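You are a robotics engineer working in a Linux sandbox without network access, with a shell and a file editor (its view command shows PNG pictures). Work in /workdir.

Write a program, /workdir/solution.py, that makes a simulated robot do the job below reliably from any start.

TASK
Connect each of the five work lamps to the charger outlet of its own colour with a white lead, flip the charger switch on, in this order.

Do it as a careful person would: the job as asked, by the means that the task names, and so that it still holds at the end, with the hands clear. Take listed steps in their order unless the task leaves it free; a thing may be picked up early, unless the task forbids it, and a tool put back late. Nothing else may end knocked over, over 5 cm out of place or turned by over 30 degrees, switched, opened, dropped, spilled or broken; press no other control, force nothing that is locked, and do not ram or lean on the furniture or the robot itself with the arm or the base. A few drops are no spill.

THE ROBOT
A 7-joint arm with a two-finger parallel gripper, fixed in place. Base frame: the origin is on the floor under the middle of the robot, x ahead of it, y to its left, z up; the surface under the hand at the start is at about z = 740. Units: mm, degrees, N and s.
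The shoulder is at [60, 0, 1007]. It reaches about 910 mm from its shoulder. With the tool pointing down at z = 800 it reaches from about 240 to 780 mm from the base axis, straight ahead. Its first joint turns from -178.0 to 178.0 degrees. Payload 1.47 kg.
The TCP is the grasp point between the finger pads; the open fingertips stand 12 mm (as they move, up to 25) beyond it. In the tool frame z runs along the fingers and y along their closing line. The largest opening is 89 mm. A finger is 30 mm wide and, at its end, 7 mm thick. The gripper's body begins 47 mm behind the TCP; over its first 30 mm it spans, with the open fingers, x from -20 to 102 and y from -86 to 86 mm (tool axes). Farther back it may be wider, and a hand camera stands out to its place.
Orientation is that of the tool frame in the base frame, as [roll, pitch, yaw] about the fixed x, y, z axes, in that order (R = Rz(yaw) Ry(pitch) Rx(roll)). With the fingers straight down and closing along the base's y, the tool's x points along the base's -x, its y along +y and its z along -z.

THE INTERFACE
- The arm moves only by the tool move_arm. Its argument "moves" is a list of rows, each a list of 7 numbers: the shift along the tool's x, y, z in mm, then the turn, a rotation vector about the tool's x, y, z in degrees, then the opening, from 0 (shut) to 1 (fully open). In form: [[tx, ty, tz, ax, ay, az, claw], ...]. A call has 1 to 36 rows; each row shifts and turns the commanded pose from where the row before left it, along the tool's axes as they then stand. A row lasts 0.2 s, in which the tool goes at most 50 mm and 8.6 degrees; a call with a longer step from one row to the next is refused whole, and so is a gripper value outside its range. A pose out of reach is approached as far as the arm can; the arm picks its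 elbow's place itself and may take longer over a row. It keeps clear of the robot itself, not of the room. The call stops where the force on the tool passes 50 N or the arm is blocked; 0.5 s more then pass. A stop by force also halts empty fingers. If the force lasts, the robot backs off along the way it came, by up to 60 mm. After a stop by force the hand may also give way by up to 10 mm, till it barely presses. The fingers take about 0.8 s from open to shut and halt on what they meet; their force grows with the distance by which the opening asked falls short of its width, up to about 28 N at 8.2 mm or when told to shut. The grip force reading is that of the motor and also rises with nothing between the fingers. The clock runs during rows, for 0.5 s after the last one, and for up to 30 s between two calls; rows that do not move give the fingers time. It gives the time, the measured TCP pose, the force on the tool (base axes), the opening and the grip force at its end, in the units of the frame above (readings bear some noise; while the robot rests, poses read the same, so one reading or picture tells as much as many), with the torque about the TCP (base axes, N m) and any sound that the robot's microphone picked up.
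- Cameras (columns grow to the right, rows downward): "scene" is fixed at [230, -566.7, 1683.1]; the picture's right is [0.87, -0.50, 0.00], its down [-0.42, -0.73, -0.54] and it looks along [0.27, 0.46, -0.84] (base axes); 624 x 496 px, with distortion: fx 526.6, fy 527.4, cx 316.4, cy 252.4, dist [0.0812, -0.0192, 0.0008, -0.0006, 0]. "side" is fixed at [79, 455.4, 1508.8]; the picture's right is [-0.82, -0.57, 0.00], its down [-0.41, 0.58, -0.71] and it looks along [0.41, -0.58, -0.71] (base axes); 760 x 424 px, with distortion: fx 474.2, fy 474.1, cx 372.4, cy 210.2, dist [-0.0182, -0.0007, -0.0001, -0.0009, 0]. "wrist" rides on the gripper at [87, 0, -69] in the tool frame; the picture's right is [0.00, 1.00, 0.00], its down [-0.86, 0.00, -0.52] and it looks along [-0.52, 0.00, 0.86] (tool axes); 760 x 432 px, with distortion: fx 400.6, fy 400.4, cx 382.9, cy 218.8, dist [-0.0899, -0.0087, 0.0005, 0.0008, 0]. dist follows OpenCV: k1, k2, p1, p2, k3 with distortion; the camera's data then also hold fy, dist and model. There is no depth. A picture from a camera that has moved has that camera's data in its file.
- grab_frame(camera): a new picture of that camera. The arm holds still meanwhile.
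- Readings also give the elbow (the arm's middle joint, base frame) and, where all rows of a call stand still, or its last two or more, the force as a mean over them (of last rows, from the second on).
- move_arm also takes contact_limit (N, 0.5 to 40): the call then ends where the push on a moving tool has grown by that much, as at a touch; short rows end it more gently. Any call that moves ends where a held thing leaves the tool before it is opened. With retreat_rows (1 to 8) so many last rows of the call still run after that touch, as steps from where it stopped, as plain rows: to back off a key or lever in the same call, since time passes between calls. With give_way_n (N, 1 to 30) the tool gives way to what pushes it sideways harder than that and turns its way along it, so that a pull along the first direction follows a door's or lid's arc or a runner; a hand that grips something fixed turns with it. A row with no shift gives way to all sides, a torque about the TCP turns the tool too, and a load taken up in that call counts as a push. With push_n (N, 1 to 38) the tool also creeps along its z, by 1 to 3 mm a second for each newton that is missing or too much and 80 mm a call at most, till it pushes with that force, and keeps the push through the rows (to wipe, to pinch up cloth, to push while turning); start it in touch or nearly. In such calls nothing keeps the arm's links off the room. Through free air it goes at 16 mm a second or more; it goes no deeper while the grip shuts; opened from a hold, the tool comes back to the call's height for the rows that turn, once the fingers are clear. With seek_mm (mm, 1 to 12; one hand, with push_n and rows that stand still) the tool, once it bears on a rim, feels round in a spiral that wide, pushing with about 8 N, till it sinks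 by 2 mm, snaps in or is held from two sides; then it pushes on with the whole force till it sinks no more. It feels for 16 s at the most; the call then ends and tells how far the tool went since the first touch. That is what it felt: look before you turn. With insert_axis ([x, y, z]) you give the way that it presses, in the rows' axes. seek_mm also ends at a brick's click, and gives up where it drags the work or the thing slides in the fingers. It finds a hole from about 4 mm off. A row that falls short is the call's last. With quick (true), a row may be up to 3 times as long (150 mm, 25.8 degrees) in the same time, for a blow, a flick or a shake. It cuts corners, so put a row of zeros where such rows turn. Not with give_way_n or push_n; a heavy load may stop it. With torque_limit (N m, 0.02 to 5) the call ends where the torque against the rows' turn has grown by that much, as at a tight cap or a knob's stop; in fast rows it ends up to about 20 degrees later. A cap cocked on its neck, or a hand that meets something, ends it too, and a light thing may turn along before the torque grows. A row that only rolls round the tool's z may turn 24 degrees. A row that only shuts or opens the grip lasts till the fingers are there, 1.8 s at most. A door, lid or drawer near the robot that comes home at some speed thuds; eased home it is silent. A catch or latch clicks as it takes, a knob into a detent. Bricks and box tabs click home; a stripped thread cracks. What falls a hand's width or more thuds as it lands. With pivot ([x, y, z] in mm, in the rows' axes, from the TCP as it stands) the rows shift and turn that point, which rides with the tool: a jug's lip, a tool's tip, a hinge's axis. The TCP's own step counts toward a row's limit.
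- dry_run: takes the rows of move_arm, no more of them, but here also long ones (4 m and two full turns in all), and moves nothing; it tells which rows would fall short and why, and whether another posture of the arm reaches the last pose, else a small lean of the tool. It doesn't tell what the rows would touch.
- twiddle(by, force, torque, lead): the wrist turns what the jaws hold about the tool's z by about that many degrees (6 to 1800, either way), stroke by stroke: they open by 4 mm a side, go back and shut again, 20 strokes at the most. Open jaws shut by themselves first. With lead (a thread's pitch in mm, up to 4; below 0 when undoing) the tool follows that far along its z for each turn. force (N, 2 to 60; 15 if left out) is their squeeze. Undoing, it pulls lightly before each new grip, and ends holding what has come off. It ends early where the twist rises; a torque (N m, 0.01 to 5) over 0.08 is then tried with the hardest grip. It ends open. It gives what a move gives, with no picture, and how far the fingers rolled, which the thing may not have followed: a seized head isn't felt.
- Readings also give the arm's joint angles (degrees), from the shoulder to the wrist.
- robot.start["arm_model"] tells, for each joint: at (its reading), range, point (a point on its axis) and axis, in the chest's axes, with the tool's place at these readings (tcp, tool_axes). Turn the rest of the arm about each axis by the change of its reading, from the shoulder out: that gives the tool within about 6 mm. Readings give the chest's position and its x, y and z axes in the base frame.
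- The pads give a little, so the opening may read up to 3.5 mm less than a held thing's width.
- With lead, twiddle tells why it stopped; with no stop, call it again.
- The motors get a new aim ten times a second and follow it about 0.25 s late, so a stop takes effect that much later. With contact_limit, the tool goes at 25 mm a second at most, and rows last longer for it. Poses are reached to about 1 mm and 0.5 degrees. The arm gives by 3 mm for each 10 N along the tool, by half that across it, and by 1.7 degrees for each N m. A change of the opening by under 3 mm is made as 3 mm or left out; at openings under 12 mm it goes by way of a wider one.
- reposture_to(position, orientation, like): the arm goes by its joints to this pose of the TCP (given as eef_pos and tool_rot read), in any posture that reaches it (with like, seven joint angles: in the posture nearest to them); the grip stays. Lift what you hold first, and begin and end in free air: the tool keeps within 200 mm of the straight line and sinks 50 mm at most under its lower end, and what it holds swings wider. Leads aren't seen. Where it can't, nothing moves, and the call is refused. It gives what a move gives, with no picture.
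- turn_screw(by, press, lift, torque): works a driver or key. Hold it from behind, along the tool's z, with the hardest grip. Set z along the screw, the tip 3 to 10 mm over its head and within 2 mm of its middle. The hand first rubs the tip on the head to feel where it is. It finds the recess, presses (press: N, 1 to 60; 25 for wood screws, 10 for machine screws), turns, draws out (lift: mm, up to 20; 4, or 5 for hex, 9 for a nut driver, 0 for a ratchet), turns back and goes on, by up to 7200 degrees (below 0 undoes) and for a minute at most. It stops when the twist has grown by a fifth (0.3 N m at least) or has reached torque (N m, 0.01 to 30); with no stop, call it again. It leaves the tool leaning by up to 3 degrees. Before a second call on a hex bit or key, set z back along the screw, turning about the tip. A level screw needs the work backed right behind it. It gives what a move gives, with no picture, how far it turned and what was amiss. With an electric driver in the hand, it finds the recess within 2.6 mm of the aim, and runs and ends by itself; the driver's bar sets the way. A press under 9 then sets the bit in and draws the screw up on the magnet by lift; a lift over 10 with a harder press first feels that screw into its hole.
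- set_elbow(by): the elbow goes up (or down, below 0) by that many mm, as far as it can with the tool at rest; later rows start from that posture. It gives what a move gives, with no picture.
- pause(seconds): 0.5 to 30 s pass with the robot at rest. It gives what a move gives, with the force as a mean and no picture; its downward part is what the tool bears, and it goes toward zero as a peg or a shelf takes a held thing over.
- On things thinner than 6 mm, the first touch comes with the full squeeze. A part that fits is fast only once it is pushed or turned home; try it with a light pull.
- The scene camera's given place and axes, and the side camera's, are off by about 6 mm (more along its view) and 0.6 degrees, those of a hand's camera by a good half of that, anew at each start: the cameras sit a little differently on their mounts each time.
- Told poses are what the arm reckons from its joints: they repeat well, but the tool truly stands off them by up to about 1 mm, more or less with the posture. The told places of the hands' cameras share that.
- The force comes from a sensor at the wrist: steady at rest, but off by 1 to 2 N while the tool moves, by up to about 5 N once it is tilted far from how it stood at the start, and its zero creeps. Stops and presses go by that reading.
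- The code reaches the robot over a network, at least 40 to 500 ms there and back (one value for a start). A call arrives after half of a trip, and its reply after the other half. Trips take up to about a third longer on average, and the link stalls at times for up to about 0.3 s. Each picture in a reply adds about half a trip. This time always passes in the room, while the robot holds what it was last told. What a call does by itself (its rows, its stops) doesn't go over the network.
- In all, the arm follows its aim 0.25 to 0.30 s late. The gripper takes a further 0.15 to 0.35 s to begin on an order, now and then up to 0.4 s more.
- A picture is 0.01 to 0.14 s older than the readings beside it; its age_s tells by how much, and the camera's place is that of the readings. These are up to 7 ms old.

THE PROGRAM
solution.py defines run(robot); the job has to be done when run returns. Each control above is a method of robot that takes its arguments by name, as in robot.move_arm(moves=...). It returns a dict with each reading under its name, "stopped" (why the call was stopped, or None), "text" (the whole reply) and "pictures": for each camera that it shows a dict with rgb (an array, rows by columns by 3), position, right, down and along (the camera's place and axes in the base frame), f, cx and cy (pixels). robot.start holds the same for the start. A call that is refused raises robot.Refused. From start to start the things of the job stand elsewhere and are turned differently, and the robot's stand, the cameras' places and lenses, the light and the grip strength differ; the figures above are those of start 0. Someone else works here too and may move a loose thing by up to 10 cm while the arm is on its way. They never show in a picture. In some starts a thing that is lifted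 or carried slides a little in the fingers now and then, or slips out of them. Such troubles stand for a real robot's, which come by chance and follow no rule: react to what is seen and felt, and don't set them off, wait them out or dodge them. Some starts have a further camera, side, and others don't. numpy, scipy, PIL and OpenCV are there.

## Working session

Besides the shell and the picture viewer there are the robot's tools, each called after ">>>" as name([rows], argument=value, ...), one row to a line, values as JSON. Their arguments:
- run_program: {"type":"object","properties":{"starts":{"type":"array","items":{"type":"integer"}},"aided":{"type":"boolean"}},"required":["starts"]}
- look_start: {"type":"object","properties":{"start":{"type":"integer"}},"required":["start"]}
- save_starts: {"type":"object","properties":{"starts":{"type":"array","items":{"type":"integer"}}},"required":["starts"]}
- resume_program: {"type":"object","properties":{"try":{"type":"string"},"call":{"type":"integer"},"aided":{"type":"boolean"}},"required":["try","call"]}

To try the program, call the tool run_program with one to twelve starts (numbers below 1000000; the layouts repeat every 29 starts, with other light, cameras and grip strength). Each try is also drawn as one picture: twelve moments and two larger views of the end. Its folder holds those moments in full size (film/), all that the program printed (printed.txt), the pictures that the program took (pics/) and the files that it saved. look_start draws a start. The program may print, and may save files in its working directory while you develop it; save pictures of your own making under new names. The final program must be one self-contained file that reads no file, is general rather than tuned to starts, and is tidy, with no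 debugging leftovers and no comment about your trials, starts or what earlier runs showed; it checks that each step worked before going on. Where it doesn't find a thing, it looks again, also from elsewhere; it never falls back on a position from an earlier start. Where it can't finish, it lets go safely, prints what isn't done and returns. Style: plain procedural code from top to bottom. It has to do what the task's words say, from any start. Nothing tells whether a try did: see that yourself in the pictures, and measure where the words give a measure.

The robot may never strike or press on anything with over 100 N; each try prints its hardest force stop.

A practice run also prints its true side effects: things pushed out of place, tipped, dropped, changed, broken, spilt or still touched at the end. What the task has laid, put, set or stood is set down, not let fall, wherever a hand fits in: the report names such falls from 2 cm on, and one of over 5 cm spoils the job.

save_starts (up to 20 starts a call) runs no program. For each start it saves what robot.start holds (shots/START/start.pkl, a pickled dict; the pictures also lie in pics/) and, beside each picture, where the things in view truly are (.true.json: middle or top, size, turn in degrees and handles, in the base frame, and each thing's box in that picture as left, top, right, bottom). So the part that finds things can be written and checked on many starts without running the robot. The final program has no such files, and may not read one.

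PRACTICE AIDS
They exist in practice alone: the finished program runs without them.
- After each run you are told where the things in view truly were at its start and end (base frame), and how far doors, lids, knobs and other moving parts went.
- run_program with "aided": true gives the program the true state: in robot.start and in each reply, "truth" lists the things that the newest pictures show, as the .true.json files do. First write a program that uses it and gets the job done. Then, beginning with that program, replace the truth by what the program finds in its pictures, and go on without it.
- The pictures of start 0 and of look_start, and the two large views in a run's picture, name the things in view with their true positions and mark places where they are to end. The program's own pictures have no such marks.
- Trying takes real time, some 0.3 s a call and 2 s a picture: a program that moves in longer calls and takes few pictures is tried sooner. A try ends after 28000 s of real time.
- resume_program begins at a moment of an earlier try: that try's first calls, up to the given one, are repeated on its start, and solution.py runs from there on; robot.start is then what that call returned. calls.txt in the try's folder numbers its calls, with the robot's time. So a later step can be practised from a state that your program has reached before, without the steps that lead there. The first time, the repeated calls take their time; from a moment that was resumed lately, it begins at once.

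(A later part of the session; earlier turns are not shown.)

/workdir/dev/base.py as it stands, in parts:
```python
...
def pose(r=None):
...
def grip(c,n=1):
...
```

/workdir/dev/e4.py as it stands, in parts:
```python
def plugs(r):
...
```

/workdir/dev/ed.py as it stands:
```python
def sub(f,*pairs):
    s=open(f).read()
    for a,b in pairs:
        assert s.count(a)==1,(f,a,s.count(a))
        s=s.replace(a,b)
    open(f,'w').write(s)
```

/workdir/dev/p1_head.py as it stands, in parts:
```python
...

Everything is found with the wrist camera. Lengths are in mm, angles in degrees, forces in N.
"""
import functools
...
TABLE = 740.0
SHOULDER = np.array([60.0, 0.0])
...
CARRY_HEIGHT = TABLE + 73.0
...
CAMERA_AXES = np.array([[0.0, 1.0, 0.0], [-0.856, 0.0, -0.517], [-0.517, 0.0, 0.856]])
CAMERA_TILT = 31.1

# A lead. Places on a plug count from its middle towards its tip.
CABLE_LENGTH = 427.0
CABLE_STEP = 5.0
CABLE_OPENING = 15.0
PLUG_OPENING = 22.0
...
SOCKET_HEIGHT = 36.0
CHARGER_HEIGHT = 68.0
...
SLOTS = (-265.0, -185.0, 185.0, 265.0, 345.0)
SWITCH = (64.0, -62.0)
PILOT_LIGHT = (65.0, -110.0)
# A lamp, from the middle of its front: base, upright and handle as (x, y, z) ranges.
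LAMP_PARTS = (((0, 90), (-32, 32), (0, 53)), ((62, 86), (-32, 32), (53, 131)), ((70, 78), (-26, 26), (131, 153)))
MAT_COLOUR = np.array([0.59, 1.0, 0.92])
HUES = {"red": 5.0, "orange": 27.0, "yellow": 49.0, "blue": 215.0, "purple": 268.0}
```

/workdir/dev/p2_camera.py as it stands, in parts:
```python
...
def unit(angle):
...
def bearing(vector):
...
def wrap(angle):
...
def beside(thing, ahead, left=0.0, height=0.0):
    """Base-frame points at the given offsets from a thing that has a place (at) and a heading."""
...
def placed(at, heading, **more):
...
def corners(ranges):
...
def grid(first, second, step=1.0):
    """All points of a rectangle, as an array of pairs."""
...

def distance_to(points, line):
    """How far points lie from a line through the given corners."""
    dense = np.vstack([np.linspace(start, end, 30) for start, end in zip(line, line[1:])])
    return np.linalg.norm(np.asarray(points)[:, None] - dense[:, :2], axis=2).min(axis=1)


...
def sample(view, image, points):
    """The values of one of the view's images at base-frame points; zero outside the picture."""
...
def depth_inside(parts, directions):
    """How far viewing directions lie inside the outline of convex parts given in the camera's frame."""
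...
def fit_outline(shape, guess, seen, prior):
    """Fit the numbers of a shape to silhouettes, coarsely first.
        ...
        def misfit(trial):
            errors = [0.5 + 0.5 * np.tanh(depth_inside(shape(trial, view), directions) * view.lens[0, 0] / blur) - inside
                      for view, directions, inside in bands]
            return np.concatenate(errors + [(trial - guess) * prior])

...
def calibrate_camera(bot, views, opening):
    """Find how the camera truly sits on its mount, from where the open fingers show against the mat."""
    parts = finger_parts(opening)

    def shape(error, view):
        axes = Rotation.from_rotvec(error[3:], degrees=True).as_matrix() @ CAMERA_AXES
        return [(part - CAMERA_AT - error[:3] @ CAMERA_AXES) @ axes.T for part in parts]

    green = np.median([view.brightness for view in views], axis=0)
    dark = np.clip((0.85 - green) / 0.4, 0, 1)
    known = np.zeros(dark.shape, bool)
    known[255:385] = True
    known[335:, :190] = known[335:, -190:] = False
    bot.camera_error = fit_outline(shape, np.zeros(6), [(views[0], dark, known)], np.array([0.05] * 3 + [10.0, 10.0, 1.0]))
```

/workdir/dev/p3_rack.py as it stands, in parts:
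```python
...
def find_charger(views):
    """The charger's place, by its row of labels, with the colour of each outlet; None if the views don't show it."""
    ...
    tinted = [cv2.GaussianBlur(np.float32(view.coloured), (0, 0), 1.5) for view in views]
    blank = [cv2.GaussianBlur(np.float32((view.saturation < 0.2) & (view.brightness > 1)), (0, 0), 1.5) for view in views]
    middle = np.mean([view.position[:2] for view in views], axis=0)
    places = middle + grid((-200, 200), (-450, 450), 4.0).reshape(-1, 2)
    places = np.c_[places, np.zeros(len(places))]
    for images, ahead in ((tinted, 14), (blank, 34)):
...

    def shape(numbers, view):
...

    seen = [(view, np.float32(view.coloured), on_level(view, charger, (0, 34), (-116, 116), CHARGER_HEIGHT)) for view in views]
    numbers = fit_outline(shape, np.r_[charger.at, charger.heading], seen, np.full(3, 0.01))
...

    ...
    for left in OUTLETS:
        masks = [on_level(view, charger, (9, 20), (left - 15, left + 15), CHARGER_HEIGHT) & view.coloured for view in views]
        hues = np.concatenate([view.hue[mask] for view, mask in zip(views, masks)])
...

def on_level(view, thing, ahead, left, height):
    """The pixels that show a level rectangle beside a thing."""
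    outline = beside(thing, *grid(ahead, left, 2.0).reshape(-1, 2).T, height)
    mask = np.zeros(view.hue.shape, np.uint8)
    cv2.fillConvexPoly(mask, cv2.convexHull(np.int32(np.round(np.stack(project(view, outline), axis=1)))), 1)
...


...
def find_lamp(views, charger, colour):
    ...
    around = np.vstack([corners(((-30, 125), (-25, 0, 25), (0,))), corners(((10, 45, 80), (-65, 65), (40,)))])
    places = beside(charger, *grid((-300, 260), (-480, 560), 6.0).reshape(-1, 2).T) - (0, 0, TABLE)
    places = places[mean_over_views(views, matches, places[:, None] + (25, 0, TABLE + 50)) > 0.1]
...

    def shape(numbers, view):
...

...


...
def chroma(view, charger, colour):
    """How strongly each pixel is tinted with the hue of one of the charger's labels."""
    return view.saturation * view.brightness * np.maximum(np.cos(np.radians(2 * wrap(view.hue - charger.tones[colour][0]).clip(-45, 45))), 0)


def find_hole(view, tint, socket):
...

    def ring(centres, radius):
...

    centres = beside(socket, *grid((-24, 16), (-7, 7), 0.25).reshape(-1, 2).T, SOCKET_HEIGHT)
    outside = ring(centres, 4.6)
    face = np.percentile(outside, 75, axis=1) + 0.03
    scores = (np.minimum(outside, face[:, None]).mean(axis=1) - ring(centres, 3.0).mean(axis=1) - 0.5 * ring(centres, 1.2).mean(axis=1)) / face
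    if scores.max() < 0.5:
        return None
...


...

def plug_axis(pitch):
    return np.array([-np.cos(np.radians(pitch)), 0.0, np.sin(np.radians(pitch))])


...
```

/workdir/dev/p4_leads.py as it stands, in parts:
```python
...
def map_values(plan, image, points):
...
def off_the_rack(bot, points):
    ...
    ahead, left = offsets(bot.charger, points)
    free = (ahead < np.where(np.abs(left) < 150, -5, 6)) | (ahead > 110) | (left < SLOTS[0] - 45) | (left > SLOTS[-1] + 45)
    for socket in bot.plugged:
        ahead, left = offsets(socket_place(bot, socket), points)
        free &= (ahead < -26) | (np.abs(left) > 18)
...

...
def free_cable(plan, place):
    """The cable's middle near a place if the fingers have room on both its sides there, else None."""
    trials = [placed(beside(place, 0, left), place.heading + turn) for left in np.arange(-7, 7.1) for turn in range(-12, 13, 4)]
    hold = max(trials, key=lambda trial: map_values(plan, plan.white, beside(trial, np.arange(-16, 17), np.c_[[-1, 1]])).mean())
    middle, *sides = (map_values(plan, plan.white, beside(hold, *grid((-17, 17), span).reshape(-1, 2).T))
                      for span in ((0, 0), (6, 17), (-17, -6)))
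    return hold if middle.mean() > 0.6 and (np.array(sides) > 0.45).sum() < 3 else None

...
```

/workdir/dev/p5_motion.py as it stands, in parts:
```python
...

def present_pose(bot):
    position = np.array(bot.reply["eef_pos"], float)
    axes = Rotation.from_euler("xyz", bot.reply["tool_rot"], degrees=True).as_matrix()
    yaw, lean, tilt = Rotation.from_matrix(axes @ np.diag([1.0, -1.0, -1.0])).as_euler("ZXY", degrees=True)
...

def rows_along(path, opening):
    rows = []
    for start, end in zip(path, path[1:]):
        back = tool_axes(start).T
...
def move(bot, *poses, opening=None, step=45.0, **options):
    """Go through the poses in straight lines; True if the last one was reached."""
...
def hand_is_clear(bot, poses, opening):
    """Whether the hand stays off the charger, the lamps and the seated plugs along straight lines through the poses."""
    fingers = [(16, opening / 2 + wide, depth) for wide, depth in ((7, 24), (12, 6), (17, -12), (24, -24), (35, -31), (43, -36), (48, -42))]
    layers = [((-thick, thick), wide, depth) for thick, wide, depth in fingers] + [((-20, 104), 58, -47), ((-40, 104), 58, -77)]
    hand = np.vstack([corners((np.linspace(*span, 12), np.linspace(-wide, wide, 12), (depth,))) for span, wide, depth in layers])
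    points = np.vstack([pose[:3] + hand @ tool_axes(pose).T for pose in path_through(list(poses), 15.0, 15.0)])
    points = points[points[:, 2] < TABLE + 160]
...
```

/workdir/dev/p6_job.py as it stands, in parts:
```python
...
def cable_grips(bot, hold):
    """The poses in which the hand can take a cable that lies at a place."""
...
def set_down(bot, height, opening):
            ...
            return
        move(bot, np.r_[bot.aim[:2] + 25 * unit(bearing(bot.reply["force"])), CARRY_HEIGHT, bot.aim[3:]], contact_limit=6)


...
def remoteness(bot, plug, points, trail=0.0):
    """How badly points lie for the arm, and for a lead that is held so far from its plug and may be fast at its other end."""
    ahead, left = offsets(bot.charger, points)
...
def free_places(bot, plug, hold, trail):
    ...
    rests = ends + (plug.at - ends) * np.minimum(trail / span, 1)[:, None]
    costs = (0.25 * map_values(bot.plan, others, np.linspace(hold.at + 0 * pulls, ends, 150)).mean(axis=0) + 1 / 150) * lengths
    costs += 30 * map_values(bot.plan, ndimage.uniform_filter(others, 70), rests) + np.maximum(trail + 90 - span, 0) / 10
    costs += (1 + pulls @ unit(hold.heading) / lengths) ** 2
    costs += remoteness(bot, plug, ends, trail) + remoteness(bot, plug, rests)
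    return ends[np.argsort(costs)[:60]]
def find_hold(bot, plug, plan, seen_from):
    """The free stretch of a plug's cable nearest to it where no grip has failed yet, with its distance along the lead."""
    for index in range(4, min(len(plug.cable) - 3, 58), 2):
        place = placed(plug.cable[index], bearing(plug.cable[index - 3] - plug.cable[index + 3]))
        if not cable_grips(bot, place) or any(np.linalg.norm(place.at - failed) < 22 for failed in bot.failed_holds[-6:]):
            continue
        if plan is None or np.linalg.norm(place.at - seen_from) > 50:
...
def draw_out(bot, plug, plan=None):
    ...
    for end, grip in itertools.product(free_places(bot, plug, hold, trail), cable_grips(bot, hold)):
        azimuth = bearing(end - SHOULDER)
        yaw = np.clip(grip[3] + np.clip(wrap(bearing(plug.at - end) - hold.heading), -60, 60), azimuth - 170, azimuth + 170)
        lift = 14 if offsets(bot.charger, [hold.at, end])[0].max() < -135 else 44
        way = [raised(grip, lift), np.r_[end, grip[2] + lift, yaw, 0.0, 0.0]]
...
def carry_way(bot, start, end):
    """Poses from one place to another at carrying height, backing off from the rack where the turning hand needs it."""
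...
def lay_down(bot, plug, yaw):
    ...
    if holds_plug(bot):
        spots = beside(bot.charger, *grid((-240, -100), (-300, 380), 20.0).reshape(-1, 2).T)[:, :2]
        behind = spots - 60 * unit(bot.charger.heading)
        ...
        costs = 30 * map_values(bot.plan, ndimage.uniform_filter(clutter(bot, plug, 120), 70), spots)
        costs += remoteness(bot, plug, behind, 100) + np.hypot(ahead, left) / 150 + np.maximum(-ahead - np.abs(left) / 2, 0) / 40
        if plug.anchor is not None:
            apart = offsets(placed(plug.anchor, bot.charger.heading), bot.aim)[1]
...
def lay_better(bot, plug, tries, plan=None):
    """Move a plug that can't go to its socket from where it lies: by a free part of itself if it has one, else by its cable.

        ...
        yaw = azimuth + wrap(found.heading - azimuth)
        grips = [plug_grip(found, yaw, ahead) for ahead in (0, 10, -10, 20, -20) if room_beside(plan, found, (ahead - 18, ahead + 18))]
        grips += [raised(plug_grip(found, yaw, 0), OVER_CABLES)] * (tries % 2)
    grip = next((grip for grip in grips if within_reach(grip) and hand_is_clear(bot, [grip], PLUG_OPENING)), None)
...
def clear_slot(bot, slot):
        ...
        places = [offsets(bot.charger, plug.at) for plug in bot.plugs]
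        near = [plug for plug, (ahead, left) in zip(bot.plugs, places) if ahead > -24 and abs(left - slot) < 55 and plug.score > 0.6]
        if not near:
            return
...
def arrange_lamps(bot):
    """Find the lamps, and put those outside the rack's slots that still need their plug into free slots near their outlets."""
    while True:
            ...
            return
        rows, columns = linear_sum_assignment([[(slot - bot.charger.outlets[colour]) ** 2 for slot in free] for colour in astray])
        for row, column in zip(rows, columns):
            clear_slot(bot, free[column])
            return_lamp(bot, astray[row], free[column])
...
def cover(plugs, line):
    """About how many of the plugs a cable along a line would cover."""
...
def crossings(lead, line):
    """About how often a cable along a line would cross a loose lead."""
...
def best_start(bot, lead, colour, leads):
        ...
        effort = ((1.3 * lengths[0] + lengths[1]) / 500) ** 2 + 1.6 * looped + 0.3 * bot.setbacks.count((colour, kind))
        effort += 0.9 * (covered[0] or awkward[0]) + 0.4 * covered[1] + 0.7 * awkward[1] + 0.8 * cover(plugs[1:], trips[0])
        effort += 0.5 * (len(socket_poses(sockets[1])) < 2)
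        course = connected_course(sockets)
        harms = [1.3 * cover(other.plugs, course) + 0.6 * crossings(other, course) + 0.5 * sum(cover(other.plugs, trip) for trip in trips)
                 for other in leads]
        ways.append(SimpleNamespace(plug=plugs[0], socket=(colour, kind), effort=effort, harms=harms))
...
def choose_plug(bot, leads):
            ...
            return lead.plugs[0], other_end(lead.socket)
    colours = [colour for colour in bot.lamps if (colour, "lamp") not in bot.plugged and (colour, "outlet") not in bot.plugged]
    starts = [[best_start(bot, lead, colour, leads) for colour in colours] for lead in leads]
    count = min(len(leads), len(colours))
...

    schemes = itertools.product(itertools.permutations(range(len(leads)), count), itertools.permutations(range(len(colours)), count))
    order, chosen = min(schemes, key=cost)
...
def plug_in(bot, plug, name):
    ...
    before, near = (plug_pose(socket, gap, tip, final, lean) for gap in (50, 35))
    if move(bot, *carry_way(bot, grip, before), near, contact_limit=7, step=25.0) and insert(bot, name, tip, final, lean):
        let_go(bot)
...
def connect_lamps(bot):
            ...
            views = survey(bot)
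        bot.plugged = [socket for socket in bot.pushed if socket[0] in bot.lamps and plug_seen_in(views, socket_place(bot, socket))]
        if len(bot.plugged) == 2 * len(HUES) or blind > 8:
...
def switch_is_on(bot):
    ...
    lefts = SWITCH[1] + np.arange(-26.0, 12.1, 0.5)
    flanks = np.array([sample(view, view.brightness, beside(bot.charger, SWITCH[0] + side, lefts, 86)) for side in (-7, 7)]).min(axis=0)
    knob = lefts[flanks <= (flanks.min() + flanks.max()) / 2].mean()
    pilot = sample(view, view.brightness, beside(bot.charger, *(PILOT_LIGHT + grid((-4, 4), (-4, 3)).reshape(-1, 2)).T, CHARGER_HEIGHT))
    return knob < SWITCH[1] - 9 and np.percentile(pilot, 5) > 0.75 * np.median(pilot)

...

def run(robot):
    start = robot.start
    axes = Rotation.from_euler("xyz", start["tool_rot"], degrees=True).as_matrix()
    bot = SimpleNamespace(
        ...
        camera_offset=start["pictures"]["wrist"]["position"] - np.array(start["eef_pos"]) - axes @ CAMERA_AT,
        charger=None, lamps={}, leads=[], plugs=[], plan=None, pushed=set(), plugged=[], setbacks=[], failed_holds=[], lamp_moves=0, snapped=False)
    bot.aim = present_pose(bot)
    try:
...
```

```bash
cd /workdir/dev; python3 - <<'EOF'
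from ed import sub
sub('p1_head.py',
('''Everything is found with the wrist camera. Lengths are in mm, angles in degrees, forces in N.
''','''The program finds the charger and the lamps, stands stray lamps in the rack, and then moves one plug after another:
it maps the table, traces the cables to learn which plugs belong together, takes a plug and pushes it into its socket.
Everything is found with the wrist camera. Lengths are in mm, angles in degrees, forces in N.
'''),
('''CAMERA_TILT = 31.1
''','''CAMERA_TILT = 31.1

# Cuts through the hand, each with its z: a finger's thickness; the body's x range and half width.
FINGER_CUTS = ((24, 7), (6, 12), (-12, 17), (-24, 24), (-31, 35), (-36, 43), (-42, 48))
BODY_CUTS = ((-47, (-20, 104), 58), (-77, (-40, 104), 58))
'''),
('''131, 153)))
MAT_COLOUR''','''131, 153)))

# Colours: the mat's red, green and blue in white light, and the hues of the labels and lamps.
MAT_COLOUR'''))
sub('p2_camera.py',
('''def distance_to(points, line):''','''def patch(thing, ahead, left, height=0.0, step=1.0):
    """Base-frame points that fill a level rectangle beside a thing."""
    return beside(thing, *grid(ahead, left, step).reshape(-1, 2).T, height)


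def distance_to(points, line):'''),
('''            errors = [0.5 + 0.5 * np.tanh(depth_inside(shape(trial, view), directions) * view.lens[0, 0] / blur) - inside
                      for view, directions, inside in bands]
''','''            errors = []
            for view, directions, inside in bands:
                pixels = depth_inside(shape(trial, view), directions) * view.lens[0, 0]
                errors.append(0.5 + 0.5 * np.tanh(pixels / blur) - inside)
'''),
('''    bot.camera_error = fit_outline(shape, np.zeros(6), [(views[0], dark, known)], np.array([0.05] * 3 + [10.0, 10.0, 1.0]))
''','''    prior = np.array([0.05, 0.05, 0.05, 10.0, 10.0, 1.0])
    bot.camera_error = fit_outline(shape, np.zeros(6), [(views[0], dark, known)], prior)
'''))
sub('p3_rack.py',
('''    blank = [cv2.GaussianBlur(np.float32((view.saturation < 0.2) & (view.brightness > 1)), (0, 0), 1.5) for view in views]
''','''    blank = [cv2.GaussianBlur(np.float32((view.saturation < 0.2) & (view.brightness > 1)), (0, 0), 1.5)
             for view in views]
'''),
('''on_level(view, charger, (0, 34), (-116, 116), CHARGER_HEIGHT))''','''on_top(view, charger, (0, 34), (-116, 116)))'''),
("on_level(view, charger, (9, 20), (left - 15, left + 15), CHARGER_HEIGHT)","on_top(view, charger, (9, 20), (left - 15, left + 15))"),
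('''def on_level(view, thing, ahead, left, height):
    """The pixels that show a level rectangle beside a thing."""
    outline = beside(thing, *grid(ahead, left, 2.0).reshape(-1, 2).T, height)
''','''def on_top(view, charger, ahead, left):
    """The pixels that show a rectangle on the charger's top."""
    outline = patch(charger, ahead, left, CHARGER_HEIGHT, 2.0)
'''),
("beside(charger, *grid((-300, 260), (-480, 560), 6.0).reshape(-1, 2).T) - (0, 0, TABLE)","patch(charger, (-300, 260), (-480, 560), step=6.0) - (0, 0, TABLE)"),
('''    return view.saturation * view.brightness * np.maximum(np.cos(np.radians(2 * wrap(view.hue - charger.tones[colour][0]).clip(-45, 45))), 0)
''','''    apart = wrap(view.hue - charger.tones[colour][0]).clip(-45, 45)
    return view.saturation * view.brightness * np.maximum(np.cos(np.radians(2 * apart)), 0)
'''),
("beside(socket, *grid((-24, 16), (-7, 7), 0.25).reshape(-1, 2).T, SOCKET_HEIGHT)","patch(socket, (-24, 16), (-7, 7), SOCKET_HEIGHT, 0.25)"),
('''    scores = (np.minimum(outside, face[:, None]).mean(axis=1) - ring(centres, 3.0).mean(axis=1) - 0.5 * ring(centres, 1.2).mean(axis=1)) / face
''','''    inside = ring(centres, 3.0).mean(axis=1) + 0.5 * ring(centres, 1.2).mean(axis=1)
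    scores = (np.minimum(outside, face[:, None]).mean(axis=1) - inside) / face
'''),
('''def plug_axis(pitch):
''','''def plug_axis(pitch):
    """Where a held plug points in the tool frame, if it dips by this angle."""
'''))
sub('p4_leads.py',
('''    free = (ahead < np.where(np.abs(left) < 150, -5, 6)) | (ahead > 110) | (left < SLOTS[0] - 45) | (left > SLOTS[-1] + 45)
''','''    free = (ahead < np.where(np.abs(left) < 150, -5, 6)) | (ahead > 110)
    free |= (left < SLOTS[0] - 45) | (left > SLOTS[-1] + 45)
'''),
('''    trials = [placed(beside(place, 0, left), place.heading + turn) for left in np.arange(-7, 7.1) for turn in range(-12, 13, 4)]
    hold = max(trials, key=lambda trial: map_values(plan, plan.white, beside(trial, np.arange(-16, 17), np.c_[[-1, 1]])).mean())
    middle, *sides = (map_values(plan, plan.white, beside(hold, *grid((-17, 17), span).reshape(-1, 2).T))
''','''    trials = [placed(beside(place, 0, left), place.heading + turn)
              for left in range(-7, 8) for turn in range(-12, 13, 4)]
    hold = max(trials, key=lambda trial: map_values(plan, plan.white, patch(trial, (-16, 16), (-1, 1), step=2)).mean())
    middle, *sides = (map_values(plan, plan.white, patch(hold, (-17, 17), span))
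'''))
sub('p5_motion.py',
('''    fingers = [(16, opening / 2 + wide, depth) for wide, depth in ((7, 24), (12, 6), (17, -12), (24, -24), (35, -31), (43, -36), (48, -42))]
    layers = [((-thick, thick), wide, depth) for thick, wide, depth in fingers] + [((-20, 104), 58, -47), ((-40, 104), 58, -77)]
    hand = np.vstack([corners((np.linspace(*span, 12), np.linspace(-wide, wide, 12), (depth,))) for span, wide, depth in layers])
''','''    cuts = [(depth, (-16, 16), opening / 2 + thickness) for depth, thickness in FINGER_CUTS] + list(BODY_CUTS)
    hand = np.vstack([corners((np.linspace(*span, 12), np.linspace(-half, half, 12), (depth,)))
                      for depth, span, half in cuts])
'''),
('''def present_pose(bot):
''','''def present_pose(bot):
    """The measured pose, with the yaw wound as the wrist's last joint is."""
'''),
('''def rows_along(path, opening):
''','''def rows_along(path, opening):
    """The rows of move_arm that lead from pose to pose."""
'''))
sub('p6_job.py',
('''        move(bot, np.r_[bot.aim[:2] + 25 * unit(bearing(bot.reply["force"])), CARRY_HEIGHT, bot.aim[3:]], contact_limit=6)
''','''        slacker = bot.aim[:2] + 25 * unit(bearing(bot.reply["force"]))
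        move(bot, np.r_[slacker, CARRY_HEIGHT, bot.aim[3:]], contact_limit=6)
'''),
('and for a lead that is held so far from its plug and may be fast at its other end."""','and for a lead held so far from its plug that may be fast at its other end."""'),
('''    costs = (0.25 * map_values(bot.plan, others, np.linspace(hold.at + 0 * pulls, ends, 150)).mean(axis=0) + 1 / 150) * lengths
    costs += 30 * map_values(bot.plan, ndimage.uniform_filter(others, 70), rests) + np.maximum(trail + 90 - span, 0) / 10
    costs += (1 + pulls @ unit(hold.heading) / lengths) ** 2
''','''    crossed = map_values(bot.plan, others, np.linspace(hold.at, ends, 150)).mean(axis=0)
    costs = (0.25 * crossed + 1 / 150) * lengths + 30 * map_values(bot.plan, ndimage.uniform_filter(others, 70), rests)
    costs += np.maximum(trail + 90 - span, 0) / 10 + (1 + pulls @ unit(hold.heading) / lengths) ** 2
'''),
("The free stretch of a plug's cable nearest to it where no grip has failed yet, with its","The nearest free stretch of a plug's cable where no grip has failed yet, and its"),
('''        if not cable_grips(bot, place) or any(np.linalg.norm(place.at - failed) < 22 for failed in bot.failed_holds[-6:]):
''','''        has_failed = any(np.linalg.norm(place.at - failed) < 22 for failed in bot.failed_holds[-6:])
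        if has_failed or not cable_grips(bot, place):
'''),
('''        azimuth = bearing(end - SHOULDER)
        yaw = np.clip(grip[3] + np.clip(wrap(bearing(plug.at - end) - hold.heading), -60, 60), azimuth - 170, azimuth + 170)
''','''        azimuth, turn = bearing(end - SHOULDER), np.clip(wrap(bearing(plug.at - end) - hold.heading), -60, 60)
        yaw = np.clip(grip[3] + turn, azimuth - 170, azimuth + 170)
'''),
("beside(bot.charger, *grid((-240, -100), (-300, 380), 20.0).reshape(-1, 2).T)[:, :2]","patch(bot.charger, (-240, -100), (-300, 380), step=20.0)[:, :2]"),
('''np.hypot(ahead, left) / 150 + np.maximum(-ahead''','''np.hypot(ahead, left) / 150
        costs += np.maximum(-ahead'''),
('by a free part of itself if it has one, else','by a free part of itself, else'),
('''for ahead in (0, 10, -10, 20, -20) if room''','''for ahead in (0, 10, -10, 20, -20)
                 if room'''),
('''in zip(bot.plugs, places) if ahead''','''in zip(bot.plugs, places)
                if ahead'''),
("Find the lamps, and put those outside the rack's slots that still need their plug into free","Find the lamps; those outside the rack that still need their plug go into free"),
('''        rows, columns = linear_sum_assignment([[(slot - bot.charger.outlets[colour]) ** 2 for slot in free] for colour in astray])
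        for row, column in zip(rows, columns):
''','''        spans = [[(slot - bot.charger.outlets[colour]) ** 2 for slot in free] for colour in astray]
        for row, column in zip(*linear_sum_assignment(spans)):
'''),
(''' + 0.8 * cover(plugs[1:], trips[0])
        effort += 0.5''','''
        effort += 0.8 * cover(plugs[1:], trips[0]) + 0.5'''),
('''crossings(other, course) + 0.5 * sum(cover(other.plugs, trip) for trip in trips)
                 for other''','''crossings(other, course)
                 + 0.5 * sum(cover(other.plugs, trip) for trip in trips) for other'''),
('''    colours = [colour for colour in bot.lamps if (colour, "lamp") not in bot.plugged and (colour, "outlet") not in bot.plugged]
''','''    begun = [colour for colour, _ in bot.plugged]
    colours = [colour for colour in bot.lamps if colour not in begun]
'''),
('''itertools.product(itertools.permutations(range(len(leads)), count), itertools.permutations(range(len(colours)), count))''','''itertools.product(*(itertools.permutations(range(len(things)), count) for things in (leads, colours)))'''),
('''    if move(bot, *carry_way(bot, grip, before), near, contact_limit=7, step=25.0) and insert''','''    carried = move(bot, *carry_way(bot, grip, before), near, contact_limit=7, step=25.0)
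    if carried and insert'''),
('''for socket in bot.pushed if socket[0]''','''for socket in sorted(bot.pushed)
                       if socket[0]'''),
('''np.array([sample(view, view.brightness, beside(bot.charger, SWITCH[0] + side, lefts, 86)) for side in (-7, 7)]).min''','''sample(view, view.brightness, beside(bot.charger, SWITCH[0] + np.c_[[-7, 7]], lefts, 86)).min'''),
('''    pilot = sample(view, view.brightness, beside(bot.charger, *(PILOT_LIGHT + grid((-4, 4), (-4, 3)).reshape(-1, 2)).T, CHARGER_HEIGHT))
''','''    light = placed(beside(bot.charger, *PILOT_LIGHT), bot.charger.heading)
    pilot = sample(view, view.brightness, patch(light, (-4, 4), (-4, 3), CHARGER_HEIGHT))
'''),
('''def run(robot):
''','''def run(robot):
    """Do the job. All that is known about the robot and the table is kept in bot."""
'''),
(''' plan=None, pushed=set(), plugged=[], setbacks=[], failed_holds=[], lamp_moves=0, snapped=False)''',''' plan=None,
        pushed=set(), plugged=[], snapped=False, setbacks=[], failed_holds=[], lamp_moves=0)'''))
EOF
[ $? = 0 ] && { awk 'length>120{print FILENAME":"FNR": "$0}' p[1-6]_*.py; bash build.sh dbg.py; python3 reg.py | sed 's/array//g; s/  */ /g'; }
```

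```text
charger [(([ 674.14, -115.59]), 0.04), (([ 674.14, -115.59]), 0.04)]
lamp [(([674.96, 69.9 ]), 0.21), (([674.96, 69.9 ]), 0.21)]
cal [([1.26, 0.4 , 7.48, 0.01, 0.05, 0.21]), ([1.26, 0.4 , 7.48, 0.01, 0.05, 0.21])]
24
 (([602.21, 41.8 ]), ('blue', 'outlet'), ([598.84, 84.67]), ([528.84, 154.67]), True)
 (([602.21, 41.8 ]), ('blue', 'outlet'), ([598.84, 84.67]), ([528.84, 154.67]), True)
77
 (([544.41, 157.19]), ('blue', 'lamp'), ([515.31, 186.43]), ([545.31, 276.43]), True)
 (([544.41, 157.19]), ('blue', 'lamp'), ([515.31, 186.43]), ([545.31, 276.43]), True)
135
 (([631. , -94.98]), ('red', 'outlet'), ([ 610.44, -180.61]), ([420.44, -30.61]), False)
 (([631. , -94.98]), ('red', 'outlet'), ([ 610.44, -180.61]), ([420.44, -30.61]), False)
190
 (([ 611.07, -233.1 ]), ('purple', 'lamp'), ([ 616.1 , -277.77]), ([ 446.1 , -307.77]), False)
 (([ 611.07, -233.1 ]), ('purple', 'lamp'), ([ 616.1 , -277.77]), ([ 446.1 , -307.77]), False)
240
 (([ 547.77, -135.01]), ('purple', 'outlet'), ([ 492.32, -164.86]), ([ 402.32, -194.86]), True)
 (([ 547.77, -135.01]), ('purple', 'outlet'), ([ 492.32, -164.86]), ([ 402.32, -194.86]), True)
hole [([672.53, -26.69]), ([672.53, -26.69])]
switch [np.True_, np.True_]
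charger [(([ 674.78, -116.04]), -0.05), (([ 674.78, -116.04]), -0.05)]
lamp [(([675.65, 69.37]), 0.2), (([675.65, 69.37]), 0.2)]
cal [([-2.49, -0.93, 4.44, 0.03, 0.03, 0.06]), ([-2.49, -0.93, 4.44, 0.03, 0.03, 0.06])]
24
 (([532.43, 35.51]), ('red', 'outlet'), ([ 598.61, -113.24]), ([ 408.61, -223.24]), True)
 (([532.43, 35.51]), ('red', 'outlet'), ([ 598.61, -113.24]), ([ 408.61, -223.24]), True)
76
 (([588.54, 147.1 ]), ('blue', 'outlet'), ([607.44, 184.22]), ([537.44, 274.22]), True)
 (([588.54, 147.1 ]), ('blue', 'outlet'), ([607.44, 184.22]), ([537.44, 274.22]), True)
134
 (([543.54, -55. ]), ('yellow', 'lamp'), ([503.56, -49.91]), ([393.56, 0.09]), True)
 (([543.54, -55. ]), ('yellow', 'lamp'), ([503.56, -49.91]), ([393.56, 0.09]), True)
192
 (([492.94, -94.2 ]), ('red', 'lamp'), ([ 437.21, -204.78]), ([ 347.21, -254.78]), True)
 (([492.94, -94.2 ]), ('red', 'lamp'), ([ 437.21, -204.78]), ([ 347.21, -254.78]), True)
258
 (([ 590.65, -205.8 ]), ('red', 'lamp'), ([ 489. , -200.81]), ([419. , -90.81]), True)
 (([ 590.65, -205.8 ]), ('red', 'lamp'), ([ 489. , -200.81]), ([419. , -90.81]), True)
hole [([671.61, -28.17]), ([671.61, -28.17])]
switch [np.True_, np.True_]
```

```bash
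cd /workdir; python3 -c "
import random; random.seed(5)
print([l+29*random.randrange(10,30000) for l in (0,2,3,4,5,9,10,11,14,15,17,21)])"
```

```text
[592209, 243022, 705167, 340986, 755919, 656395, 799946, 703377, 619889, 503977, 27857, 798855]
```

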